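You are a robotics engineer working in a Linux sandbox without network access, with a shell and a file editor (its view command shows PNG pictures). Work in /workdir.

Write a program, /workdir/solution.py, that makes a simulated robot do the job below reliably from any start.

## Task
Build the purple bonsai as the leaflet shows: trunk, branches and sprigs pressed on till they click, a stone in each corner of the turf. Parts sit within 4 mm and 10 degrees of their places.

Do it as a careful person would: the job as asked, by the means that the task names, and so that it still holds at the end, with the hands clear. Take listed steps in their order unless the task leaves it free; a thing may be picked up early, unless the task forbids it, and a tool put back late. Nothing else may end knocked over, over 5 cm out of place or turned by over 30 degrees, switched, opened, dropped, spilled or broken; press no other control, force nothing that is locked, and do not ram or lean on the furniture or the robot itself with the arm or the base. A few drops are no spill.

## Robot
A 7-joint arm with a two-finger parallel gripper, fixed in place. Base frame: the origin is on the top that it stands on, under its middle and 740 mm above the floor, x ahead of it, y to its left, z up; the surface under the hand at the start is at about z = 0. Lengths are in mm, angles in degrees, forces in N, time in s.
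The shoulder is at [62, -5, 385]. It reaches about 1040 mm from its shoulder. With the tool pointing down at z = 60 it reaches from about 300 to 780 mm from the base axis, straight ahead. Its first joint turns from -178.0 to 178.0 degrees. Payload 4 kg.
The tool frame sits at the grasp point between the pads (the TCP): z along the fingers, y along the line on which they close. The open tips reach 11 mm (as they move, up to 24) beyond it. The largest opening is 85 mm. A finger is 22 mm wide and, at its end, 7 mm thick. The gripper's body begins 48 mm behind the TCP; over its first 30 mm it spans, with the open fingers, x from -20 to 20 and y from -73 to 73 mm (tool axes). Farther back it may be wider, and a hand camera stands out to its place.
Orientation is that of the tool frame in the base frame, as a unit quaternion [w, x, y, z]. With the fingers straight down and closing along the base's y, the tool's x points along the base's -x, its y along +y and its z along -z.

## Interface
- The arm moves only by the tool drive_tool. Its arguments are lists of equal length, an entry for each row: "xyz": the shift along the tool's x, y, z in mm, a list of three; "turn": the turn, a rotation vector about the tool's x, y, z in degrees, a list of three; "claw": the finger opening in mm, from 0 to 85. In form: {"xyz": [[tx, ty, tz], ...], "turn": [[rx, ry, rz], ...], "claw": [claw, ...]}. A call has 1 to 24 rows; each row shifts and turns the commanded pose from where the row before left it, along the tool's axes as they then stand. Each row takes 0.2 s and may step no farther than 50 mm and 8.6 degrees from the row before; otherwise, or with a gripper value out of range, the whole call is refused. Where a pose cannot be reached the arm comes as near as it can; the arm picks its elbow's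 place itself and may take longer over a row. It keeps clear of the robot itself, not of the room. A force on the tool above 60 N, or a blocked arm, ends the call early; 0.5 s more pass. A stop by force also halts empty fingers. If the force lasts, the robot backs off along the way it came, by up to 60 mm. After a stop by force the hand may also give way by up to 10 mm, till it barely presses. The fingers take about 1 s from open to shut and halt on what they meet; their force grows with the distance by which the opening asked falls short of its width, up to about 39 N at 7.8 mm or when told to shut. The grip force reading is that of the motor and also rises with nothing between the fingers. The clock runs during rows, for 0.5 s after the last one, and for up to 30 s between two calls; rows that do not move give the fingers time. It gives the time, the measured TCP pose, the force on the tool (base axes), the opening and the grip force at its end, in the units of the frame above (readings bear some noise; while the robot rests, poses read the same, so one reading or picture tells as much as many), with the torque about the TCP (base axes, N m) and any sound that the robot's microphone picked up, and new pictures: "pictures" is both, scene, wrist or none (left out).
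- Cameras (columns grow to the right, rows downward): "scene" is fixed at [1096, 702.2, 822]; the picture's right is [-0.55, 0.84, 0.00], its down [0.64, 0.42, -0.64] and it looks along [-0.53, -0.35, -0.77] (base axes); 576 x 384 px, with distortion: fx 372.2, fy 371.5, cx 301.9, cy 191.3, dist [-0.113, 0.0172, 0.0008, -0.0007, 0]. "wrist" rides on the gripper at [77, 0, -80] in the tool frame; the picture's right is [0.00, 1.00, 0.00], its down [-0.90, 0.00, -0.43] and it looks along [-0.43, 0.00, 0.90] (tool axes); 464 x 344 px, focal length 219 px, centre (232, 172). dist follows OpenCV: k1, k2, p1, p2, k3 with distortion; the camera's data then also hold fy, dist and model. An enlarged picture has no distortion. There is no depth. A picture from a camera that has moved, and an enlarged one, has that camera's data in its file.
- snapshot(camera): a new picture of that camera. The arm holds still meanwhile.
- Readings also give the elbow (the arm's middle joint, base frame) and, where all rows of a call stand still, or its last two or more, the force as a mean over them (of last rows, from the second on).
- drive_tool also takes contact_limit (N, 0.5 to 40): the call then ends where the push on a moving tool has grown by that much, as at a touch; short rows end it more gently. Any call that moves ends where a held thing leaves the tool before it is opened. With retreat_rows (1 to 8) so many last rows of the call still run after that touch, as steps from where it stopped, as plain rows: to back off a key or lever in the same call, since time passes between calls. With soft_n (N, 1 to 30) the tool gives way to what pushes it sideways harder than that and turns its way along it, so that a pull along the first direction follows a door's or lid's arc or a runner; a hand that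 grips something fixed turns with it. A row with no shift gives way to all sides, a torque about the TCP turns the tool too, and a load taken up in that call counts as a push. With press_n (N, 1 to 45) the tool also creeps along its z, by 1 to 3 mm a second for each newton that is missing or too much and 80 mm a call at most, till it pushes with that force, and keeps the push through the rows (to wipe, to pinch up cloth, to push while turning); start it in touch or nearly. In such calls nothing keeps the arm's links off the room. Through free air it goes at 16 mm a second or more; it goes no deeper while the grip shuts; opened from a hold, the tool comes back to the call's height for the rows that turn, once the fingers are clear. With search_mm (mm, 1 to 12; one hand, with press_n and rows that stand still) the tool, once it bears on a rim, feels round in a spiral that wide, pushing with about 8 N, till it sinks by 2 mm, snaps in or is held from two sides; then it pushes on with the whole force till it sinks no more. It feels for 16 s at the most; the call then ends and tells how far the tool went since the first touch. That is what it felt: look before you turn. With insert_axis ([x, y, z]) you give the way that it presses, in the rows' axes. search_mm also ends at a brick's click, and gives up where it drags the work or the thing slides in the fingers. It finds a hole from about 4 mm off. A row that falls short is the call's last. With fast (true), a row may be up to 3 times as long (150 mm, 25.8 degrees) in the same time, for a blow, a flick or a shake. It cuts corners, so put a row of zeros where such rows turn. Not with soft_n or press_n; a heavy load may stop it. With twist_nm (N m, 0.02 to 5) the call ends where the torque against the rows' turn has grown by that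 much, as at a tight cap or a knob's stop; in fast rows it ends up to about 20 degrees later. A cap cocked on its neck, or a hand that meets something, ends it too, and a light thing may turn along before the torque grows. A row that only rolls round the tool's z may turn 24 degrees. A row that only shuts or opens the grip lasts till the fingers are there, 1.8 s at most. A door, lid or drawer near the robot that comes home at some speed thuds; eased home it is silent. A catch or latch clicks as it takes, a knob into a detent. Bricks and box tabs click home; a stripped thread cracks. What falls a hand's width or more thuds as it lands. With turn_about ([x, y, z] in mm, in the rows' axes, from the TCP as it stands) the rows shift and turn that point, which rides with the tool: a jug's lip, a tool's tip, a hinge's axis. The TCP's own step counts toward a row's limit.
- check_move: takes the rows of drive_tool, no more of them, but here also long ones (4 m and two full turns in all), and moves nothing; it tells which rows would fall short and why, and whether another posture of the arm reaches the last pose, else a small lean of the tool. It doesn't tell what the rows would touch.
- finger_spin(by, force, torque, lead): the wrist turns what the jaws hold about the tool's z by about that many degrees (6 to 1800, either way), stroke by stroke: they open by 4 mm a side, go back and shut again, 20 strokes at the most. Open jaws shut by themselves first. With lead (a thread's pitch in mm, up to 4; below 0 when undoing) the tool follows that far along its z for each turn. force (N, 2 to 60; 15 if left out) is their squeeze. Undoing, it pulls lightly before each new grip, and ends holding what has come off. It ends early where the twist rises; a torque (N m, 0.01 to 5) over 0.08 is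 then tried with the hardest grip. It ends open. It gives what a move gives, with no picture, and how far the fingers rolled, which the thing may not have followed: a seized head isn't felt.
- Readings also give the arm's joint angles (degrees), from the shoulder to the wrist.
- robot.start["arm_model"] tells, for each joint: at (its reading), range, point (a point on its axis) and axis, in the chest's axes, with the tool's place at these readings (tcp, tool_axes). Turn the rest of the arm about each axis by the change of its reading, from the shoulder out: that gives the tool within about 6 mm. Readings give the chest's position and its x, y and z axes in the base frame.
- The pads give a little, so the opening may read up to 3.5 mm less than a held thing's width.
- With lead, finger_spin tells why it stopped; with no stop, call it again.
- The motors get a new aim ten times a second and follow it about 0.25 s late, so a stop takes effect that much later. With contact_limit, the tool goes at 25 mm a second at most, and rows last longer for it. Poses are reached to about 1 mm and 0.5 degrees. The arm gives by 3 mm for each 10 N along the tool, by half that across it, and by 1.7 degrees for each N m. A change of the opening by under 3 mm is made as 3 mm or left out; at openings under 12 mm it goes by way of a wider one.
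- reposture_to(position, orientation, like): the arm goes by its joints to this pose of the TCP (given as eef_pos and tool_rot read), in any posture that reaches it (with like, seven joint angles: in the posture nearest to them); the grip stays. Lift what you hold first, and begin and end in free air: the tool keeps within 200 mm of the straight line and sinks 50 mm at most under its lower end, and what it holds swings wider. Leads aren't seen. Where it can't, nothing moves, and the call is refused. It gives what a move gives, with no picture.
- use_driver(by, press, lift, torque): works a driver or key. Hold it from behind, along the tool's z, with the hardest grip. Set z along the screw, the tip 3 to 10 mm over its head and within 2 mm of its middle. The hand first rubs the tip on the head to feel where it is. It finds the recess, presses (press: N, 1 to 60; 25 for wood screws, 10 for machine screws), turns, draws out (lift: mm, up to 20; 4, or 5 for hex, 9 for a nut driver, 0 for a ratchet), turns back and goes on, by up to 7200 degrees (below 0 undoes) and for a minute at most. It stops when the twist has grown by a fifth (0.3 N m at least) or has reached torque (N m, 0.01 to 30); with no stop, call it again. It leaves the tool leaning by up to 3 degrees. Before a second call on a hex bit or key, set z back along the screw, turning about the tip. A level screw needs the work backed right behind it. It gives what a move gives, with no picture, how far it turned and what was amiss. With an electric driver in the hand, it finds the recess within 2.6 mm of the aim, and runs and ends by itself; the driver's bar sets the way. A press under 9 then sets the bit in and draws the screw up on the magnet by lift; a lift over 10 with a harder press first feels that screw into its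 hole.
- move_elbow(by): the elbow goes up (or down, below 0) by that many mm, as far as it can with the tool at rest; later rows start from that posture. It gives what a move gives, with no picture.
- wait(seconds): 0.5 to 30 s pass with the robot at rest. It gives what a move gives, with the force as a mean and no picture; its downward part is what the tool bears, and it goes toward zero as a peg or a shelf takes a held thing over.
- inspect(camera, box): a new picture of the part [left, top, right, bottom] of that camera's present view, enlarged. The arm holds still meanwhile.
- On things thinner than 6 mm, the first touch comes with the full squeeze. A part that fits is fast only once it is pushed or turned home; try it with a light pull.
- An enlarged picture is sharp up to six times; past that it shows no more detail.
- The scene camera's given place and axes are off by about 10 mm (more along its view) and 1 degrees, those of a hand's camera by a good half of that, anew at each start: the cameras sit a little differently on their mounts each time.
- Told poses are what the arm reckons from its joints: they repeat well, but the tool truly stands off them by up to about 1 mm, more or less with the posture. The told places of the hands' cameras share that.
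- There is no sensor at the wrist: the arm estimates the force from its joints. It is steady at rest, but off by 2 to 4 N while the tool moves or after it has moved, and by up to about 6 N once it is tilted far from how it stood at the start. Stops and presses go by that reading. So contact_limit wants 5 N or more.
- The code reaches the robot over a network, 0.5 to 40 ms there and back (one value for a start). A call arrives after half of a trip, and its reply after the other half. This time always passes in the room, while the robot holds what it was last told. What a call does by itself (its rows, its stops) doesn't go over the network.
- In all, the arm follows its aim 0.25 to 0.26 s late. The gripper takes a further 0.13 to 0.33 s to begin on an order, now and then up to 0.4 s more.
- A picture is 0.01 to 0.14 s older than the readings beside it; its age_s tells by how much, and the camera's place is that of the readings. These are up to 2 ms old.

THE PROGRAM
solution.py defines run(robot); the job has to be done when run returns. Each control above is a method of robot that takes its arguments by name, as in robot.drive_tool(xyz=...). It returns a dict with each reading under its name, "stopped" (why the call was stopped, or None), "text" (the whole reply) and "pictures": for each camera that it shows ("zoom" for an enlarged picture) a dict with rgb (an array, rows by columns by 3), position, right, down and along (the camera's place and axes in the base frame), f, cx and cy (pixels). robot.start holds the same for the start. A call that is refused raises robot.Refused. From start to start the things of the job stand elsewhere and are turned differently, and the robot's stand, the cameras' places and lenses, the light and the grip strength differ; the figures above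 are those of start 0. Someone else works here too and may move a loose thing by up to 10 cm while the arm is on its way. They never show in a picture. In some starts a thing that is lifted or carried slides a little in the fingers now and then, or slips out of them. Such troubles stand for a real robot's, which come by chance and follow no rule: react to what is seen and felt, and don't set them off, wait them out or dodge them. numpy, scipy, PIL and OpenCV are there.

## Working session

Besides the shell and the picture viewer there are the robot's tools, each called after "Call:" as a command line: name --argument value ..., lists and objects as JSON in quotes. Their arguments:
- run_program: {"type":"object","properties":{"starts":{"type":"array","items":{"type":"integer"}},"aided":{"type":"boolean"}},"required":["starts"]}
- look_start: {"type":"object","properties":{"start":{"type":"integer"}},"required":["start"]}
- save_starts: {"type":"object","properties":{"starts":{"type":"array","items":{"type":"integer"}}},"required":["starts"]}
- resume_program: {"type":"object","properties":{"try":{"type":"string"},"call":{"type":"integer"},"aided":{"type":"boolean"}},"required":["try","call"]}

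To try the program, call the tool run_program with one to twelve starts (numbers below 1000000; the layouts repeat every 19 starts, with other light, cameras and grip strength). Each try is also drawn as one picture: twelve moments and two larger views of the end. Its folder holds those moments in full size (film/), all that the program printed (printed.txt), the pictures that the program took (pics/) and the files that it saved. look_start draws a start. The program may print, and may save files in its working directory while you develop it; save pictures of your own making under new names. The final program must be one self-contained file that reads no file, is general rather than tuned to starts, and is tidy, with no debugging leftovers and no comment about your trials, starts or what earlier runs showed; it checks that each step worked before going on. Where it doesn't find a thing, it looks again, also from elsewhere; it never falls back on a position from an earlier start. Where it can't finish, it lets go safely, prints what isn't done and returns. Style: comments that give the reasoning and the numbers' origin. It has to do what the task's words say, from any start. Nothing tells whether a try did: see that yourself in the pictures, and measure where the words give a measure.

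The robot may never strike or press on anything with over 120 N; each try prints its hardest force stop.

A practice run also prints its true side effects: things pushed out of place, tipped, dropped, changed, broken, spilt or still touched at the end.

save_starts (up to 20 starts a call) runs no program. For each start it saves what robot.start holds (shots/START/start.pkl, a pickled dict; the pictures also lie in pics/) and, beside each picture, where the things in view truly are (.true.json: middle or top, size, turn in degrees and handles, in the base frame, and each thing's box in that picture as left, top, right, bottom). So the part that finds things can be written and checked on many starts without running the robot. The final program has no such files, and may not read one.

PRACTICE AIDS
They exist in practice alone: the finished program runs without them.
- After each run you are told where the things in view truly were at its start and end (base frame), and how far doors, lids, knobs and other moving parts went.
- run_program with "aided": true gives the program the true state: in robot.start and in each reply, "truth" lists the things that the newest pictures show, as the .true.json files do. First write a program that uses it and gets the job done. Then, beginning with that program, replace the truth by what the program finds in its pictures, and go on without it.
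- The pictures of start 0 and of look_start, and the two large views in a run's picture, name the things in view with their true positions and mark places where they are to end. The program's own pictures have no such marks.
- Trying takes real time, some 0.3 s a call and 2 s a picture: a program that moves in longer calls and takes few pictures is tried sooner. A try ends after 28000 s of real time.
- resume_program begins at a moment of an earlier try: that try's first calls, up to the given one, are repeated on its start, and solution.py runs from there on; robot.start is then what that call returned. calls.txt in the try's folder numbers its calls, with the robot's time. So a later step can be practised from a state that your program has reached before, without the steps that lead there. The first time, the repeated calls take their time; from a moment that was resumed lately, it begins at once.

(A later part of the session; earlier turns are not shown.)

```bash
cd /workdir && cat src/10_kin.py src/20_vision.py
```

```text
# ---------------------------------------------------------------- kinematics

def axis_turns(axis, angles):
    """Rotation matrices about one axis for an array of angles."""
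    cross = np.cross(np.eye(3), axis)
    a = np.radians(angles)[..., None, None]
    return np.eye(3) + np.sin(a) * cross + (1 - np.cos(a)) * (cross @ cross)


class Kinematics:
    """The arm of robot.start["arm_model"], brought back to its zero posture (straight up)."""

    def __init__(self, start):
        model = start["arm_model"]
        chest = pose(start["chest position"], np.array(start["chest axes"]).T)
        points = apply(chest, model["point"])
        axes = unit(np.array(model["axis"]) @ chest[:3, :3].T)
        tool = chest @ pose(model["tcp"], Rotation.from_matrix(np.array(model["tool_axes"]).T).as_matrix())
        for j, angle in enumerate(model["at"]):
            turn = rot(-angle * axes[j])
            undo = pose(points[j] - turn @ points[j], turn)
            points[j + 1:], axes[j + 1:] = apply(undo, points[j + 1:]), axes[j + 1:] @ turn.T
            tool = undo @ tool
        self.points, self.axes, self.tool = points, axes, tool
        self.low, self.high = np.array(model["range"], float).T
        self.shoulder = np.array([points[0, 0], points[0, 1], points[1, 2]])
        self.upper, self.fore = points[3, 2] - points[1, 2], points[5, 2] - points[3, 2]
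        self.hand = tool[2, 3] - points[5, 2]

    def chain(self, q):
        """Tool poses, joint points and joint axes for postures q (... x 7)."""
        q = np.asarray(q, float)
        R, p = np.eye(3), np.zeros(3)
        points, axes = [], []
        for j in range(7):
            points.append(np.broadcast_to(R @ self.points[j] + p, q.shape[:-1] + (3,)))
            axes.append(np.broadcast_to(R @ self.axes[j], q.shape[:-1] + (3,)))
            R = R @ axis_turns(self.axes[j], q[..., j])
            p = points[-1] - R @ self.points[j]
        return pose(p, R) @ self.tool, np.stack(points, -2), np.stack(axes, -2)

    def forward(self, q):
        return self.chain(q)[0]

    def refine(self, T, q, rounds=6):
        """The postures nearest to q that reach T (damped Newton), and by how many mm they miss."""
        q = np.array(q, float)
        for step in range(rounds + 1):
            now, points, axes = self.chain(q)
            turn = 0.5 * np.cross(now[..., :3, :3], T[..., :3, :3], axis=-2).sum(-1)
            error = np.concatenate([T[..., :3, 3] - now[..., :3, 3], 300 * turn], -1)  # 300 mm weigh as 1 rad
            if step == rounds:
                return q, norm(error)
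            J = np.concatenate([np.cross(axes, now[..., None, :3, 3] - points), 300 * axes], -1)
            Jt = np.swapaxes(J, -1, -2)
            move = (J @ np.linalg.solve(Jt @ J + 100 * np.eye(6), error[..., None]))[..., 0]
            q = np.clip(q + np.clip(np.degrees(move), -15, 15), self.low, self.high)

    def postures(self, T, swivels=(0, -25, 25, -50, 50)):
        """Closed-form postures (poses x swivels*2 x 7) of the arm without its 12 mm link offsets,
        for elbows swung so far from straight up and both wrist flips; NaN where out of reach."""
        reach = T[:, :3, 3] - self.hand * T[:, :3, 2] - self.shoulder
        d = norm(reach)
        bend = (d ** 2 - self.upper ** 2 - self.fore ** 2) / (2 * self.upper * self.fore)
        q4 = np.arccos(np.where(np.abs(bend) < 1, bend, np.nan))[:, None]
        lift = np.arctan2(self.fore * np.sin(q4), self.upper + self.fore * np.cos(q4))[..., None]
        line = unit(reach)[:, None]
        side = unit(np.cross(UP, line))
        s = np.radians(swivels)[None, :, None]
        hinge = np.cos(s) * side - np.sin(s) * np.cross(line, side)
        upper = np.cos(lift) * line + np.sin(lift) * np.cross(line, hinge)
        elbow = np.stack([np.cross(hinge, upper), hinge, upper], -1)
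        # Of the shoulder's two solutions, the one whose first joint faces the wrist.
        sign = np.where(np.sum(upper[..., :2] * line[..., :2], -1) < 0, -1.0, 1.0)
        q1, q2, q3 = self.euler(elbow, sign)
        wrist = np.swapaxes(elbow @ axis_turns(EY, np.degrees(q4)), -1, -2) @ (T[:, None, :3, :3] @ self.tool[:3, :3].T)
        out = []
        for flip in (1.0, -1.0):
            q5, q6, q7 = self.euler(wrist, flip)
            out.append(np.stack([q1, q2, -q3, np.broadcast_to(q4, q1.shape), -q5, q6, -q7], -1))
        return np.degrees(np.concatenate(out, 1))

    @staticmethod
    def euler(R, sign):
        """Angles of R = Rz Ry Rz, the middle one with the given sign."""
        return (np.arctan2(sign * R[..., 1, 2], sign * R[..., 0, 2]), sign * np.arccos(np.clip(R[..., 2, 2], -1, 1)),
                np.arctan2(sign * R[..., 2, 1], -sign * R[..., 2, 0]))

    def slack(self, q):
        """Degrees left to the nearest joint limit; NaN postures get a large negative value."""
        return np.nan_to_num(np.minimum(q - self.low, self.high - q).min(-1), nan=-999)


# ---------------------------------------------------------------- pictures and model fitting

# The hand camera's nominal place and axes (right, down, along) in the tool frame, from the robot's description.
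NOMINAL_MOUNT = pose([77, 0, -80], frame_zy([-0.4305, 0, 0.9026], [-0.9026, 0, -0.4305]))
MOUNT_PLAY = np.array([6, 6, 12, 0.7, 0.7, 0.7])  # its mounting error, from the same source
ARM_PLAY = np.array([0.3, 0.3, 0.3, 0.05, 0.05, 0.05])  # how far a told tool pose is off, from posture to posture
SCENE_DOUBT = np.array([15, 15, 15, 1, 1, 1])  # the scene camera's mounting error
SCENE_PLAY = np.array([1, 1, 1, 0.1, 0.1, 0.1])  # what is left of it after calibrating

# For each colour, the mix of red, green and blue that drops across its outline against wood, turf or black.
COLOUR_MIX = {
    "black": (-0.7, -0.3, 0), "white": (0, 0.2, 0.8), "grey": (0.5, 0, 0.5), "green": (-1.0, 1.3, -0.3),
    "red": (0.8, -1.0, 0.2), "yellow": (0.4, 0.6, -1.2), "blue": (-0.7, 0, 0.7),
    "stone": (0, 0, 0), "lilac": (0, 0, 0),  # told by their hue instead, as their shaded sides are darker than the table
    "hidden": (0, 0, 0),  # hides what is behind it, but its own outline is not trusted
    "leaves": (0, 0, 0),  # the same, but a stem in front of them is still made out
}
COLOURS = list(COLOUR_MIX)
WOOD = np.array([1, 0.85, 0.63])  # red : green : blue of the lit table, as a camera with no colour cast sees it


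def colour_gains(pixels):
    """The factors that take a camera's colour cast away, from pixels that mostly show wood."""
    pixels = pixels[pixels.max(1) < 250] + 5.0
    if len(pixels) < 50:
        return np.ones(3)
    lit = pixels[pixels.sum(1) >= np.median(pixels.sum(1))]
    gains = WOOD / np.median(lit / lit[:, :1], 0)
    return gains / gains.mean()


def balanced(rgb, gains):
    """A channel at its limit was really brighter still: white has to stay white."""
    out = rgb * np.float32(gains)
    return out + np.clip((rgb - np.float32(243)) / 10, 0, 1) * (out.max(-1, keepdims=True) - out)


def colour_masks(rgb):
    """How far each pixel is inside each colour class. Ratios of channels stand changes of light: the wood's
    shadows are browner than the wood, and white has about 1 : 0.97 : 0.9."""
    r, g, b = cv2.split(cv2.GaussianBlur(rgb, (0, 0), 0.6) + 5)
    bright = max(np.percentile(r[::4, ::4], 85), 150)
    warm = (b / r)[::4, ::4][(r > 0.6 * bright)[::4, ::4]]
    warm = warm[(warm > 0.45) & (warm < 0.76)]
    pale = 1.25 * np.clip(np.median(warm) if warm.size > 300 else 0.62, 0.57, 0.68)  # between wood and white, in this light
    # A stem has 1.45 : 1 : 1.3 in the light, but 1.35 to 1.8 : 1 : 0.97 in its crown's shade; leaves are deeper purple.
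    lilac = np.maximum((np.minimum(r, b) / g - 1.1) / 0.07, np.minimum.reduce([(b / g - 0.86) / 0.06, (r / g - 1.24) / 0.06, (2.1 - r / b) / 0.2]))
    return dict(
        white=np.minimum.reduce([(b / r - pale) / 0.04, (r / g - 0.87) / 0.04, (g / bright - 0.55) / 0.08]),
        black=np.minimum((0.55 - r / bright) / 0.08, (0.3 * r + 4 - np.abs(r - b)) / 5),
        wood=np.minimum.reduce([(pale - b / r) / 0.04, (1 - g / r) / 0.03, (g / r - 0.6) / 0.05, (r / bright - 0.4) / 0.08]),
        lilac=lilac,
        purple=(np.minimum(r, b) / g - 1.55) / 0.15,
        stem=np.minimum(lilac, (1.6 - (r + b) / 2 / g) / 0.07),
        pallor=b / r * np.clip(r / bright / 0.6, 0, 1),  # not a class: stones are paler than the table, boards less pale
        green=(g / np.maximum(r, b) - 1.07) / 0.07,
        red=np.minimum((r / np.maximum(g, b) - 1.85) / 0.2, (r - 60) / 15),
        yellow=np.minimum.reduce([(g / b - 2.1) / 0.25, (g / r - 0.68) / 0.04, (r - 70) / 15]),
        blue=np.minimum((b / r - 1.5) / 0.2, (g / r - 1.1) / 0.1))


class View:
    """A picture with its camera, the tool's pose at the time, and the body of the robot, which hides things in it.
    The scene camera has no mount on the hand."""

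    def __init__(self, picture, screen, tool, mount=None):
        self.raw, self.rgb = picture["rgb"], balanced(picture["rgb"], picture.get("gains", 1))
        self.size = np.array(self.rgb.shape[1::-1])
        self.focal = np.array([picture["f"], picture.get("fy", picture["f"])])
        self.centre = np.array([picture["cx"], picture["cy"]]) - 0.5  # told from the corner of the first pixel
        self.dist = np.array(picture.get("dist", [0] * 5), float)
        self.tool, self.screens, self.fixed = tool, [screen], mount is None
        self.pose = told_camera(picture) if self.fixed else tool @ mount
        self.play = SCENE_PLAY if self.fixed else ARM_PLAY
        self.masks = {}

    def behind(self, screens):
        """The same view with more things in it that only hide others."""
        view = copy(self)
        view.screens, view.masks = self.screens + screens, {}
        return view

    def mask(self, colour):
        """A picture that is 1 where the colour is, -1 where it is not, and 0 where the view is hidden."""
        if not self.masks:
            free = (paint(self, [])[0] < 0).astype(np.float32)
            self.masks = {name: np.clip(value, -1, 1) * free for name, value in colour_masks(self.rgb).items()}
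            self.masks["open"] = free
        return self.masks[colour]

    def probe(self, colour, points, leeway=0):
        """The colour's mask at these points; 0 outside the picture. With leeway, it falls off over so many mm."""
        pixels, depth = self.project(points)
        if not leeway:
            return sample(self.mask(colour), pixels, 0) * (depth > 5)
        if (colour, "distance") not in self.masks:
            self.masks[colour, "distance"] = cv2.distanceTransform((self.mask(colour) <= 0).astype(np.uint8), cv2.DIST_L2, 3)
        miss = sample(self.masks[colour, "distance"], pixels) * depth / self.focal[0]
        return np.maximum(1 - 2 * miss / leeway, -1) * self.probe("open", points)

    def blobs(self, colour, least=3):
        """Middles and areas of the patches of a colour, the largest first."""
        _, _, stats, middles = cv2.connectedComponentsWithStats((self.mask(colour) > 0).astype(np.uint8))
        order = 1 + np.argsort(-stats[1:, cv2.CC_STAT_AREA])
        order = order[stats[order, cv2.CC_STAT_AREA] >= least]
        return middles[order], stats[order, cv2.CC_STAT_AREA]

    def project(self, points):
        """Pixels and depths of points."""
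        local = (points - self.pose[:3, 3]) @ self.pose[:3, :3]
        depth = local[..., 2]
        flat = local[..., :2] / np.maximum(depth, 1.0)[..., None]
        if self.dist.any():
            r2 = np.minimum(np.sum(flat ** 2, -1, keepdims=True), 2.0)
            flat = flat * (1 + self.dist[0] * r2 + self.dist[1] * r2 ** 2)
        return flat * self.focal + self.centre, depth

    def rays(self, pixels):
        bent = (np.asarray(pixels, float) - self.centre) / self.focal
        flat = bent
        for _ in range(8 if self.dist.any() else 0):
            r2 = np.sum(flat ** 2, -1, keepdims=True)
            flat = bent / (1 + self.dist[0] * r2 + self.dist[1] * r2 ** 2)
        return unit(np.concatenate([flat, np.ones_like(flat[..., :1])], -1) @ self.pose[:3, :3].T)

    def on_level(self, pixels, z):
        """Where the rays of these pixels meet the level z."""
        rays = self.rays(pixels)
        return self.pose[:3, 3] + rays * ((z - self.pose[2, 3]) / np.minimum(rays[..., 2], -0.02))[..., None]

    def shows(self, points, border=2):
        pixels, depth = self.project(points)
        return (depth > 5) & np.all((pixels >= border) & (pixels <= self.size - 1 - border), -1)


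def told_camera(picture):
    axes = np.stack([picture["right"], picture["down"], picture["along"]], 1)
    return pose(picture["position"], Rotation.from_matrix(axes).as_matrix())


def sample(image, pixels, outside=None):
    """The image's values at pixel positions of any shape, interpolated."""
    flat = np.ascontiguousarray(np.clip(pixels, -1e4, 1e4), np.float32).reshape(-1, 2)
    width = 1024  # remap wants a two-dimensional map of moderate size
    grid = np.zeros((len(flat) // width + 1, width, 2), np.float32)
    grid.reshape(-1, 2)[:len(flat)] = flat
    mode = dict(borderMode=cv2.BORDER_REPLICATE) if outside is None else dict(borderValue=(outside,) * 4)
    values = cv2.remap(image, grid, None, cv2.INTER_LINEAR, **mode)
    return values.reshape((-1,) + image.shape[2:])[:len(flat)].reshape(pixels.shape[:-1] + image.shape[2:])


def ring(centre, radius, count=32):
    return np.asarray(centre, float) + radius * heading(np.arange(count) * 360.0 / count)


def drum(x, y, low, high, radius, top_radius=None, count=32):
    """The corners of an upright cylinder or cone."""
    return np.vstack([ring([x, y, low], radius, count), ring([x, y, high], top_radius or radius, count)])


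def block(xs, ys, zs):
    return np.array([[x, y, z] for x in xs for y in ys for z in zs], float)


class Shape:
    """What a thing looks like: convex solids (colour, corners) and black limbs, chains of balls (x, y, z, radius)."""

    def __init__(self, solids, limbs=()):
        self.solids = [(COLOURS.index(colour), np.asarray(corners, float)) for colour, corners in solids]
        self.limbs = [np.asarray(limb, float) for limb in limbs]

    def pieces(self, eye):
        """Convex pieces (colour, corners) that have the thing's outline as seen from this point of its frame."""
        out = list(self.solids)
        circle = ring([0, 0, 0], 1.0, 16)
        for limb in self.limbs:
            facing = frame_zy(limb[:, :3] - eye, unit([0.31, 0.83, 0.47]))
            discs = limb[:, None, :3] + limb[:, 3, None, None] * (circle @ np.swapaxes(facing, 1, 2))
            out += [(COLOURS.index("black"), discs[k:k + 2].reshape(-1, 3)) for k in range(len(limb) - 1)]
        return out


class Body:
    """A shape at a pose: in the base frame or, if held, in the tool frame. A fit may move it by about `play`
    (three shifts, three turns, one standard deviation, along its frame's parent axes); None keeps it still."""

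    def __init__(self, shape, at, play=None, held=False, pivot=(0, 0, 0)):
        self.shape, self.pose, self.held, self.pivot = shape, at, held, np.array(pivot, float)
        self.play = None if play is None else np.array(play, float)
        self.focus = np.inf  # only the outline within this distance of the pivot counts
        self.match, self.seen, self.seen_in = 0.0, 0, []

    def placed(self, view):
        return view.tool @ self.pose if self.held else self.pose


def screen_of(solids, at=np.eye(4), held=False):
    return Body(Shape([("hidden", corners) for corners in solids]), at, held=held)


def paint(view, bodies):
    """Paints the pieces of the bodies and the view's screens from far to near. Returns the picture of piece numbers (-1: none) and the pieces
    as (body number, piece number, colour, corners, pixels, outline's corner numbers)."""
    pieces = []
    for number, body in enumerate(bodies + view.screens):
        T = body.placed(view)
        for index, (colour, corners) in enumerate(body.shape.pieces(apply(inv(T), view.pose[:3, 3]))):
            colour = colour if number < len(bodies) else COLOURS.index("hidden")
            corners = apply(T, corners)
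            pixels, depth = view.project(corners)
            if depth.min() > 5 and (pixels.max(0) > 0).all() and (pixels.min(0) < view.size).all():
                hull = cv2.convexHull(pixels.astype(np.float32), returnPoints=False)[:, 0]
                pieces.append((norm(corners - view.pose[:3, 3]).max(), (number, index, colour, corners, pixels, hull)))
    pieces = [piece for _, piece in sorted(pieces, key=lambda p: -p[0])]
    label = np.full(view.size[::-1], -1, np.int32)
    for k, (_, _, _, _, pixels, hull) in enumerate(pieces):
        cv2.fillConvexPoly(label, np.round(np.clip(pixels[hull], -3e4, 3e4) * 16).astype(np.int32), k, shift=4)
    return label, pieces


def outline(view, bodies, spacing=4.0):
    """Points along the visible outlines, a few pixels apart, as a dict of arrays; None if there are none."""
    label, pieces = paint(view, bodies)
    rows = []
    for k, (number, index, colour, corners, pixels, hull) in enumerate(pieces):
        if COLOURS[colour] in ("hidden", "leaves") or len(hull) < 3:
            continue
        after = np.roll(hull, -1)
        side = pixels[after] - pixels[hull]
        length = norm(side)
        ends = np.cumsum(length)
        along = np.arange((k * 0.618 % 1) * spacing, ends[-1], spacing)
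        edge = np.searchsorted(ends, along)
        share = 1 - (ends[edge] - along) / np.maximum(length[edge], 1e-9)
        rows.append(np.column_stack([
            corners[hull[edge]] + share[:, None] * (corners[after[edge]] - corners[hull[edge]]),
            unit(side[edge, ::-1] * [1, -1]), np.tile([number, index, colour], (len(edge), 1)),
            hull[edge], after[edge], share]))
    if not rows:
        return None
    rows = np.vstack(rows)
    rows = rows[view.shows(rows[:, :3], 5)]
    pixels, normal, colour = view.project(rows[:, :3])[0], rows[:, 3:5], rows[:, 7]
    colour_of = np.array([p[2] for p in pieces] + [-1])

    def colour_at(offset):
        u, v = np.round(pixels + offset * normal).astype(int).T
        return colour_of[label[v, u]]

    # Only edges count that have the piece's colour on their inside and another one outside.
    outside, hidden = colour_at(1.6), COLOURS.index("hidden")
    keep = (colour_at(-1.2) == colour) & (outside != hidden) & (outside != colour) & (colour_at(3.5) != colour)
    keep &= (outside != COLOURS.index("leaves")) | (colour == COLOURS.index("lilac"))
    if not keep.any():
        return None
    rows, mixes = rows[keep], np.array(list(COLOUR_MIX.values()))
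    return dict(point=rows[:, :3], normal=rows[:, 3:5], body=rows[:, 5].astype(int), piece=rows[:, 6].astype(int),
                stone=rows[:, 7] == COLOURS.index("stone"), lilac=rows[:, 7] == COLOURS.index("lilac"),
                mix=mixes[rows[:, 7].astype(int)] - mixes[outside[keep]], corners=rows[:, 8:10].astype(int), share=rows[:, 10])


def stem_colour(view, pixels, outward, distances):
    """The stem's mask at these distances beyond some edge pixels; outward is 1 mm across the edge."""
    return np.array([sample(view.mask("stem"), pixels + distance * outward, 0) for distance in distances])


def stem_step(view, pixels, outward):
    """From -2 to 2, how well these pixels part stem colour from the rest."""
    return np.mean(stem_colour(view, pixels, outward, (-0.5, -1.2, -2.5)) - stem_colour(view, pixels, outward, (0.5, 1.2, 2.5)), 0)


def measure_outline(view, bodies, reach):
    """The outline's points, each with how far outside it (pixels, within reach mm) the picture has its edge,
    how clear that edge is (0 to 1) and how that distance changes as the point moves (pixels per mm)."""
    o = outline(view, bodies)
    if o is None:
        return None
    pixels, depth = view.project(o["point"])
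    o["scale"] = view.focal[0] / depth
    step = np.maximum(reach * o["scale"] / 10, 0.4)
    ticks = np.arange(-12, 13)
    spots = pixels[:, None] + (step[:, None] * ticks)[..., None] * o["normal"][:, None]
    line = sample(view.rgb, spots)

    def fall(profile):
        return np.pad(profile[:, :-4] + profile[:, 1:-3] - profile[:, 3:-1] - profile[:, 4:], ((0, 0), (2, 2)), "edge") / 2

    drop = fall(np.einsum("nkc,nc->nk", line, o["mix"]))
    r, g, b = (line[o["stone"]] + 5).transpose(2, 0, 1)
    drop[o["stone"]] = 250 * fall(b / np.maximum(r, g)) + 0.3 * np.abs(fall(g))
    if o["lilac"].any():
        # Leaves have edges of hue all over, but only a stem has its own colour on the inside. Before a wall of that
        # same colour, it shows by its brightness.
        r, g, b = (line[o["lilac"]] + 8).transpose(2, 0, 1)
        hue, light = 200 * np.abs(fall((r + b) / 2 / g)), np.abs(fall(g))
        edges = view, spots[o["lilac"]], (o["scale"][:, None] * o["normal"])[o["lilac"], None]
        drop[o["lilac"]] = ((hue + np.minimum(0.4 * light, 3 * hue)) * np.clip(stem_step(*edges), 0, 1)
                            + 1.5 * light * (stem_colour(*edges, (1.5, 4, 7, 10, 14)).min(0) > 0))
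    best = np.clip(np.argmax(drop * np.exp(-0.5 * (ticks / 9) ** 2), 1), 3, 21)
    left, middle, right = (drop[np.arange(len(best)), best + k] for k in (-1, 0, 1))
    fine = np.clip(0.5 * (right - left) / np.maximum(2 * middle - left - right, 1e-3), -1, 1)
    o["offset"] = (ticks[best] + fine) * step
    o["clear"] = np.clip((middle / np.minimum(step / 0.7, 1) - 8) / 30, 0, 1)  # grain makes drops of up to 8 levels
    slope = np.sum(o["normal"] * (pixels - view.centre) / view.focal, 1)
    o["pull"] = o["scale"][:, None] * (np.column_stack([o["normal"], -slope]) @ view.pose[:3, :3].T)
    return o


def twist_rows(o, rows, about, axes=np.eye(3)):
    """How the offsets of these rows change with a shift (mm) and a turn (degrees) about a point, along given axes."""
    pull = o["pull"][rows]
    return np.hstack([pull @ axes, np.radians(np.cross(o["point"][rows] - about, pull)) @ axes])


def fit(bodies, views, reaches=(3, 2, 1.2, 0.8, 0.6), mount=None):
    """Moves the bodies till their outlines lie on the pictures' edges, searching less far in each round.
    Each view's camera may give a little. With a mount, that is fitted too and returned."""
    count = len(bodies)
    first_view = 6 * count + 6
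    # Blur fattens a view's outlines by some 0.4 pixels, and a grip makes a sprig's stem look up to 0.6 mm leaner.
    play = np.concatenate([np.full(6, 1e-4) if b.play is None else b.play for b in bodies]
                          + [MOUNT_PLAY if mount is not None else np.full(6, 1e-4)]
                          + [np.r_[view.play, 0.4, 0.6] for view in views])
    state = np.zeros(len(play))
    starts, tools = [b.pose for b in bodies], [v.tool for v in views]
    cameras = [v.pose for v in views]
    first_mount = mount
    for view in views:
        view.pose = view.pose if mount is None or view.fixed else view.tool @ mount
    for reach in list(reaches) + [None]:
        H, g = np.diag(play ** -2.0), -state / play ** 2
        good, seen = np.zeros((2, len(views), count))
        for k, view in enumerate(views):
            o = measure_outline(view, bodies, reach or reaches[-1])
            if o is None:
                continue
            J = np.zeros((len(o["offset"]), len(play)))
            column, counts = first_view + 8 * k, np.ones(len(J), bool)
            for number, body in enumerate(bodies):
                rows, pivot = o["body"] == number, apply(body.placed(view), body.pivot)
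                counts[rows] = norm(o["point"][rows] - pivot) < body.focus
                J[rows, 6 * number:6 * number + 6] = twist_rows(o, rows, pivot, view.tool[:3, :3] if body.held else np.eye(3))
                if view.fixed or not body.held:
                    J[rows, column:column + 6] = -twist_rows(o, rows, (cameras[k] if view.fixed else tools[k])[:3, 3])
                J[rows, column + 7] = body.held * o["lilac"][rows] * o["scale"][rows]
            if not view.fixed:
                J[:, 6 * count:first_view] = -twist_rows(o, slice(None), view.pose[:3, 3], view.tool[:3, :3])
            J[:, column + 6] = np.hypot(1, 0.6 * o["scale"])  # the models too are fat or lean, by some 0.2 mm
            error = o["offset"] - J[:, column + 6:column + 8] @ state[column + 6:column + 8]
            width = np.maximum(0.3 * (reach or reaches[-1]) * o["scale"], 0.5)
            weight = counts * o["clear"] / (1 + (error / width) ** 2) ** 2 / np.maximum(width, 1.0) ** 2
            H += J.T @ (J * weight[:, None])
            g += J.T @ (weight * error)
            np.add.at(good[k], o["body"], counts & (o["clear"] > 0.2) & (np.abs(error) < np.maximum(0.55 * o["scale"], 0.9)))
            np.add.at(seen[k], o["body"], counts)
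        if reach is None:
            break
        state += np.linalg.solve(H, g)
        for number, body in enumerate(bodies):
            body.pose = nudged(starts[number], state[6 * number:6 * number + 6], apply(starts[number], body.pivot))
        if mount is not None:
            mount = nudged(first_mount, state[6 * count:first_view])
        for k, view in enumerate(views):
            give = state[first_view + 8 * k:]
            if view.fixed:
                view.pose = nudged(cameras[k], give)
            else:
                view.tool = nudged(tools[k], give)
                view.pose = view.tool @ (inv(tools[k]) @ cameras[k] if mount is None else mount)
    for number, body in enumerate(bodies):
        body.seen, body.seen_in = int(seen[:, number].sum()), good[:, number].astype(int)
        body.match = good[:, number].sum() / max(body.seen, 1)
    DEV["H"] = H  # DEV
    for view, tool, camera in zip(views, tools, cameras):
        view.fitted = view.pose
        view.tool, view.pose = tool, camera if mount is None or view.fixed else tool @ mount
    return mount



def fit_across(bodies, view, reaches):
    """One view tells little about how far away things are, so they keep their distance from its camera."""

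    def sights():
        return [apply(body.placed(view), body.pivot * (not body.held)) - view.pose[:3, 3] for body in bodies]

    before = sights()
    fit(bodies, [view], reaches)
    for body, old, new in zip(bodies, before, sights()):
        back = (norm(old) - norm(new)) * unit(new)
        body.pose = shifted(body.pose, back @ view.tool[:3, :3] if body.held else back)
```

```bash
cd /workdir && cat src/80_bench.py
```

```text
# ---------------------------------------------------------------- the work bench: what is where, and moving over it

SPRIG_COUNT, PART_COUNT = 10, 18
BLACK_KINDS = (TRUNK, *BRANCHES.values())
ALL_KINDS = (SPRIG, STONE, *BLACK_KINDS)
LEAFLET = Shape([("white", sheet((-210.4, 210.4), (5, 306)))])
STAND_SCREEN = screen_of([block((-97, 123), (-135, 220), (50, 104)), drum(60, 0, 100, 440, 55, count=8), drum(-55, 175, 100, 600, 35, count=8)])
FAR_REACHES = (20, 15, 10, 6, 4, 3, 2, 1.2, 0.8, 0.6)  # for fits that start from an uncalibrated camera
POT = np.vstack([rounded(117, 72, 14, RIM + 1), rounded(117, 72, 14, 56), rounded(102, 57, 14, 0)])


class Bench:
    def __init__(self, robot):
        self.arm = Arm(robot)
        self.kin = self.arm.kin
        self.planter = self.table = self.leaflet = self.held = None
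        self.boards, self.loose = [], []
        self.built = []  # the steps that are done
        self.surveyed, self.counted = False, 0  # how many parts the last survey found, loose or built
        self.stock_in_doubt = self.planter_in_doubt = False

    def tree(self):
        return [Part(step.kind, self.planter.pose @ step.seat) for step in self.built]

    def obstacles(self, without=None):
        """Till all things are found, the lowest 130 mm over the table count as taken, and the leaflet as larger."""
        doubt = 3 if self.surveyed else 35
        tent = np.vstack([sheet((-212 - doubt, 212 + doubt), (0, 308 + doubt)) - doubt * EY, block((-212, 212), (0, 260), [0])])
        rims = [chain_balls([(*a, 3), (*b, 3)], 8) for a, b in ((tent[0], tent[1]), (tent[1], tent[3]), (tent[3], tent[2]))]
        walls = [[0, -1, 0, TABLE_DEPTH - 45], [-1, 0, 0, TABLE_HALF + 250]]  # the bamboo wall's rails; the side wall
        things = [thing for thing in (self.planter, *self.boards, *self.loose, *self.tree()) if thing is not without]
        blocks = [np.float32([[0, 0, 1, 0 if self.surveyed else -130]]), faces(apply(self.leaflet, tent)), *STAND_BLOCKS,
                  *(np.float32([wall] @ inv(self.table)) for wall in walls),
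                  *(faces(apply(thing.pose, thing.kind.core)) for thing in things if thing.kind.core is not None)]
        balls = np.vstack([STAND_BALLS, placed_balls(self.leaflet, np.vstack(rims))] + [thing.balls for thing in things])
        if without is not None and without.on_peg:  # the peg inside it is in nobody's way
            balls = balls[norm(balls[:, :3] - apply(without.pose, [0, 0, 6])) > 13]
        return Obstacles(blocks, balls)

    def to_edge(self, points):
        """How far points are inside the table's edges."""
        x, y, _ = np.moveaxis(apply(inv(self.table), points), -1, 0)
        return np.minimum(TABLE_HALF - np.abs(x), np.minimum(y, TABLE_DEPTH - y))

    def in_planter(self, points, margin=0):
        return np.all(np.abs(apply(inv(self.planter.pose), points)[..., :2]) - margin < [110, 65], -1)

    def travel(self, postures, tools, costs, obstacles):
        """To the cheapest of these tool poses that there is a way to, in about its posture. Returns its number, or
        None. What is carried keeps off the table's edges if it can, in case it should slip."""
        load = self.held.balls if self.held else None
        for wary in (True, False) if self.held else (False,):
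            left = costs.copy()
            for _ in range(min(np.isfinite(costs).sum(), 6)):
                k = np.argmin(left)
                q, miss = self.kin.refine(tools[k], postures[k])
                ends = np.array([self.arm.tool[:3, 3], tools[k, :3, 3]])

                def allowed(places):
                    return self.to_edge(places) > np.minimum(120, (self.to_edge(ends) - 25 + 0.15 * norm((places[:, None] - ends)[..., :2])).min(1))

                route = miss < 2 and find_route(self.kin, obstacles, self.arm.joints, q, round(self.arm.opening), load, allowed if wary else None)
                log("route", route and len(route), "miss %.1f" % miss, q.round(), wary)  # DEV
                if route:
                    with suppress(NoWay):  # the robot keeps clear of itself by rules of its own
                        self.arm.follow(route)
                        return k
                # Postures like this one will hardly do better, and near ones are the easiest to get to.
                left += 1.5 * short_of(np.abs(postures - q) @ JOINT_WEIGHT, 150) + np.abs(postures - self.arm.joints) @ JOINT_WEIGHT / 300
                left[k] = np.inf

    def vantage(self, target, distance, unlike=(), elevations=(88, 70, 55), rolled=False, steep=False):
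        """Shows the hand camera a target, from a side (or with a roll) unlike that of earlier views. The target is
        put 12 degrees above the picture's middle, away from the fingers."""
        obstacles = self.obstacles()
        sides = np.vstack([heading(np.arange(0, 360, 30.0 if e < 85 else 360), e) for e in elevations])
        sight = target + sides[:, None] * np.arange(55, distance, 12)[:, None]
        hidden = short_of(np.minimum(obstacles.ball_gap(sight, 0), obstacles.block_gap(sight)), 20) if self.surveyed else 0 * sides[:, 0]
        axes = frame_zy(-sides, EY)[:, None] @ axis_turns(UP, np.arange(0, 360, 30.0)) @ rot([-12, 0, 0])
        cameras = pose((target + distance * sides)[:, None], axes).reshape(-1, 4, 4)
        tools = cameras @ inv(self.arm.mount)
        cost, q = best_postures(self.kin, obstacles, [tools], self.arm.joints)
        cost += np.repeat(6 * hidden + 3 * steep * norm(sides[:, :2]), axes.shape[1]) + np.where(obstacles.hand_gap(tools, round(self.arm.opening)) > 25, 0, np.inf)
        for view in unlike:
            cost += 5 * short_of(angle_between(cameras[:, :3, 3] - target, view.pose[:3, 3] - target), 42)
            cost += 3 * rolled * short_of(angle_between(cameras[:, :3, 0], view.pose[:3, 0]), 80)
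        if self.travel(q, tools, cost, obstacles) is None:
            if distance > 450:
                raise Trouble("no place to look from")
            self.vantage(target, distance + 90, unlike, elevations, rolled, steep)

    def look_round(self, target, distance, radius, count, elevations=(88, 70, 55), from_above=False):
        views = []
        for _ in range(count):
            self.vantage(target, distance, views, elevations, steep=from_above and not views)
            views.append(self.arm.look(target, radius).behind([self.held] if self.held else []))
        return views

    def find_room(self, view):
        planter = self.planter.pose if self.planter else find_planter([view])
        leaflet = None if planter is None else find_leaflet([view], planter)
        if leaflet is not None:
            self.planter = self.planter or Part(PLANTER, planter, play=(15, 15, 0.5, 0.05, 0.05, 5))
            self.leaflet, self.table = leaflet, find_table([view], leaflet)
        return leaflet is not None

    def table_pixels(self, view):
        """What a view shows of the table and the boards round the planter, as the camera gave it."""
        places, inside = self.places(self.planter.pose[:3, 3], 300)
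        places = places[~inside & (self.screened([view])[0].probe("open", places) > 0.99)]
        return sample(view.raw, view.project(places)[0])

    def calibrate(self):
        """Finds the planter, and with it how the two cameras really sit. Returns the views."""
        arm = self.arm
        arm.glide(shifted(arm.aim, max(420 - arm.aim[2, 3], 20) * UP))  # the leaflet is 270 mm high
        if not self.find_room(arm.scene) and not self.find_room(arm.look(camera="scene")):
            raise Trouble("the planter and the leaflet are not to be seen")
        DEV["tag"] = "cal"  # DEV
        views = []
        for distance in (400, 300, 260, 330, 260, 400):
            middle = apply(self.planter.pose, [0, 0, 60])
            self.vantage(middle, distance, views, rolled=True)
            if not views:
                arm.gains = dict(wrist=colour_gains(self.table_pixels(arm.look())), scene=colour_gains(self.table_pixels(arm.scene)))
                log("gains", arm.gains["wrist"] * 100, arm.gains["scene"] * 100)  # DEV
            views.append(arm.look(middle, 130 if distance < 400 else 220))
            if len(views) in (1, 3) and (found := find_planter(views)) is not None:
                self.planter.pose = found
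        rough = self.planter.pose
        for shift in block((0, -8, 8), (0, -8, 8), [0]):  # a fit may get caught on a wrong edge of the rim
            self.planter.pose = rough
            arm.mount = fit([self.planter], views, 2 * FAR_REACHES, shifted(NOMINAL_MOUNT, shift))
            if self.planter.match > 0.5:
                break
        ends = self.planter.pose @ level_poses([0, 0, 0], 180)
        self.planter.pose = ends[probe_score(ends, DISC_PROBES, views).argmax()]
        arm.mount = fit([self.planter], views, mount=arm.mount)
        log("planter", self.planter.pose[:3, 3], azimuth_of(self.planter.pose[:3, 0]), "match", self.planter.match, probe_score(ends, DISC_PROBES, views), "mount", arm.mount[:3, 3])  # DEV
        if self.planter.match < 0.5:
            raise Trouble("the planter could not be measured")
        return views

    def screened(self, views, pot=True):
        """The views, knowing what stands in the way of the loose parts."""
        screens = [STAND_SCREEN, screen_of([sheet((-215, 215), (0, 312))], self.leaflet)] + bool(pot) * [screen_of([POT], self.planter.pose)]
        return [view.behind(screens + self.tree()) for view in views]

    def assembly(self, play, pivot=(0, 0, 0)):
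        """The planter and all that is on it, as one body. Stones lie less exactly, so they only hide things. A pin
        can still be made out through the outer leaves of a crown."""
        solids, limbs = [(COLOURS[colour], corners) for colour, corners in PLANTER.shape.solids], []
        for step in self.built:
            shape = sprig_shape(bush=0.75) if step.kind is SPRIG else step.kind.shape
            if step.kind is SPRIG:  # it covers its pin
                solids = [solid for solid in solids if solid[0] != "green" or norm(solid[1].mean(0) - step.seat[:3, 3]) > 15]
            solids += [("hidden" if step.kind is STONE else COLOURS[colour], apply(step.seat, corners)) for colour, corners in shape.solids]
            limbs += [placed_balls(step.seat, limb) for limb in shape.limbs]
        return Body(Shape(solids, limbs), self.planter.pose, play, pivot=pivot)

    def follow_planter(self, views):
        """Finds the planter again, where it was or elsewhere."""
        found = find_planter(views)
        starts = [self.planter.pose, *([] if found is None else found @ level_poses([0, 0, 0], 180))]
        bodies = []
        for start in starts:
            if angle_between(start[:3, 0], self.planter.pose[:3, 0]) < 90:
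                bodies.append(self.assembly((8, 8, 0.3, 0.05, 0.05, 4)))
                bodies[-1].pose = start
                fit(bodies[-1:], views, (12, 8, 5, 3, 2, 1.2, 0.8))
        log("follow planter", [(b.pose[:3, 3], b.match) for b in bodies])  # DEV
        best = max(bodies, key=lambda body: body.match)
        if best.match > 0.3:
            self.planter.pose = best.pose

    def watch_planter(self):
        """Someone may have moved the planter, or the hand may have dragged it. The scene camera tells."""
        DEV["tag"] = "watch"  # DEV
        middle, body = apply(self.planter.pose, [0, 0, 100]), self.assembly((4, 4, 0.3, 0.05, 0.05, 2))
        view = self.arm.look(middle, 170, "scene")
        fit([body], [view], (7, 5, 3, 2, 1.2, 0.8))
        log("watch", (body.pose - self.planter.pose)[:3, 3], "%.1f" % gap(body.pose, self.planter.pose)[1], "match %.2f" % body.match, body.seen)  # DEV
        shift, turn = gap(body.pose, self.planter.pose)
        if body.seen > 40 and (body.match < 0.3 or shift > 4 or turn > 2):
            self.follow_planter([self.arm.look(middle, 300, "scene")])
            self.planter_in_doubt = True
        elif body.seen > 100 and body.match > 0.45 and shift > 1.5:
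            self.planter.pose = body.pose
        if self.planter_in_doubt:
            self.follow_planter(self.look_round(apply(self.planter.pose, [0, 0, 100]), 330, 160, 2))
            self.planter_in_doubt = False
            self.tune_scene()

    def tune_scene(self):
        """For when the hand camera has just seen the planter. The tree shows the scene camera's own error better than
        the flat rim did, which leaves it up to 10 mm off at the height of the pins."""
        DEV["tag"] = "tune"  # DEV
        body, view = self.assembly(None), self.arm.look(apply(self.planter.pose, [0, 0, 100]), 170, "scene")
        view.play = SCENE_DOUBT
        for _ in range(2):
            fit([body], [view], (12, 10, 8, 6, 5, 4, 3, 2, 1.2, 0.8))
            view.pose = view.fitted
        log("tune scene", (view.pose - self.arm.scene.pose)[:3, 3], "match %.2f" % body.match, body.seen)  # DEV
        if body.match > 0.45 and body.seen > 100:
            self.arm.scene.pose = view.pose

    def survey(self, views=()):
        """Looks over both halves of the table with both cameras, and finds everything anew. Given the views of the
        calibration, it refines that: from far off, a roll of the hand camera on its mount shows better."""
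        arm, halves, wide, close = self.arm, [], [], []
        for x in (330, -370):
            DEV["tag"] = "near" if x > 0 else "far"  # DEV
            halves.append(self.look_round(apply(self.table, [x, 240, 20]), 420, 400, 3))
            DEV["tag"] = "scene"  # DEV
            close.append(arm.look(apply(self.planter.pose, [0, 0, 60]), 150, "scene"))
            wide.append(arm.look(apply(self.table, [-x, 240, 20]), 300, "scene"))  # the half that the arm is not over
        near, far = halves
        if views:
            before = arm.mount  # DEV
            arm.mount = fit([self.planter], [*views, *near, *far], FAR_REACHES, arm.mount)
            log("mount refit", (arm.mount - before)[:3, 3], rotvec(before[:3, :3].T @ arm.mount[:3, :3]), "match %.2f" % self.planter.match)  # DEV
        for view in close:
            if not arm.scene_is_calibrated and (found := calibrate_scene(view, self.planter.pose)) is not None:
                arm.scene.pose, arm.scene_is_calibrated = found, True
                self.find_room(arm.scene)
        if arm.scene_is_calibrated:
            for half, view in zip((far, near), wide):
                view.pose = arm.scene.pose
                half.append(view)
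        if self.counted:
            self.follow_planter([*near, *far])
        leaflet = Body(LEAFLET, self.leaflet, (10, 10, 0.1, 0.1, 0.1, 2))
        fit([leaflet], [view.behind([screen_of([POT], self.planter.pose)]) for view in [*views, *near, *far]], (15, 10, 6, 4, 3, 2))
        log("leaflet match", leaflet.match, (leaflet.pose - self.leaflet)[:3, 3])  # DEV
        self.leaflet, self.surveyed = leaflet.pose, True
        boards = [find_board(kind, self.screened(some), apply(self.table, block(side * np.arange(100, 550, 20), np.arange(100, 450, 20), [0])))
                  for kind, some, side in zip(BOARDS, (near, far), (1, -1))]
        self.boards, self.loose = [board for board in boards if board], []
        self.take_stock([*views, *near, *far], apply(self.table, [0, 300, 0]), 800, ALL_KINDS)
        if self.built and sum(thing.kind is SPRIG for thing in self.loose + self.built) < SPRIG_COUNT:
            self.search_tree()
        self.stock_in_doubt, self.counted = False, len(self.loose) + len(self.built)

    def search_tree(self):
        """A sprig that has dropped may be caught between the twigs."""
        DEV["tag"] = "tree"  # DEV
        views = self.look_round(apply(self.planter.pose, [0, 0, 170]), 330, 170, 3, (55, 42, 30))
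        places = apply(self.planter.pose, block(np.arange(-150, 130, 7), np.arange(-80, 140, 7), np.arange(TURF + 33, 260, 33)))
        views = [view.behind(self.loose) for view in self.screened(views)]
        self.loose += [part for part in find_sprigs(views, places) if not any(norm(part.middle - other.middle) < 25 for other in self.tree())]

    def places(self, middle, radius):
        """A fine grid of points on the table, the boards and the turf, and which of them are in the planter."""
        places = around(middle * [1, 1, 0], radius, 7)
        on_leaflet, in_planter = apply(inv(self.leaflet), places), np.abs(apply(inv(self.planter.pose), places))
        inside = np.all(in_planter < [100, 55, 9], 1)
        free = inside | np.any(in_planter > [112, 67, 9], 1)
        free &= (self.to_edge(places) > -12) & (norm(places - middle * [1, 1, 0]) < radius)
        free &= (np.abs(on_leaflet[:, 0]) > 212) | (on_leaflet[:, 1] < -5)
        for board in self.boards:
            places[np.all(np.abs(apply(inv(board.pose), places)) <= board.kind.core[-1], 1), 2] = BOARD_TOP
        places[inside, 2] = TURF
        return places[free], inside[free]

    def take_stock(self, views, middle, radius, kinds):
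        """Finds the loose parts of these kinds round a point. They replace those that were thought to be there."""
        places, inside = self.places(middle, radius)
        outer, inner = self.screened(views), self.screened(views, pot=False)
        found, turf_too = [], bool(self.counted and inside.any())  # it is bare at first
        for kind, finder in ((SPRIG, find_sprigs), (STONE, find_stones)):
            if kind in kinds:
                found += finder(outer, places[~inside]) + (finder(inner, places[inside]) if turf_too else [])
        elsewhere = self.built + [part for part in self.loose if norm((part.middle - middle)[:2]) > radius + 60]
        for some, level in [(outer, 0)] + [(inner, TURF)] * turf_too:  # the turf is dark and green too
            wanted = [kind for kind in BLACK_KINDS if kind in kinds and all(part.kind is not kind for part in elsewhere + found)]
            found += find_black_parts(wanted, some, level, lambda p: (self.to_edge(p) > 0) & (norm((p - middle)[:, :2]) < radius + 60)
                                      & (self.in_planter(p, 40) | (level == 0))) if wanted else []
        found = [part for part in found if not any(overlap(part, other) for other in self.tree())]

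        def outdated(old):
            in_sight = sum(view.probe("open", ring(old.middle, 12, 6)).min() > 0.5 for view in outer) >= 2
            return (any(new.kind is old.kind and (old.kind in BLACK_KINDS or new.is_at(old)) for new in found)
                    or old.kind in kinds and in_sight and norm((old.middle - middle)[:2]) < radius - 25)

        self.loose = [old for old in self.loose if not outdated(old)] + found
        for part in found:
            part.views = inner if part.middle[2] > TURF else outer
        log("stock", [(p.kind.name[:5], *p.middle.round().astype(int).tolist(), round(float(angle_between(p.pose[:3, 2], UP)))) for p in found], len(self.loose))  # DEV
        return found
```

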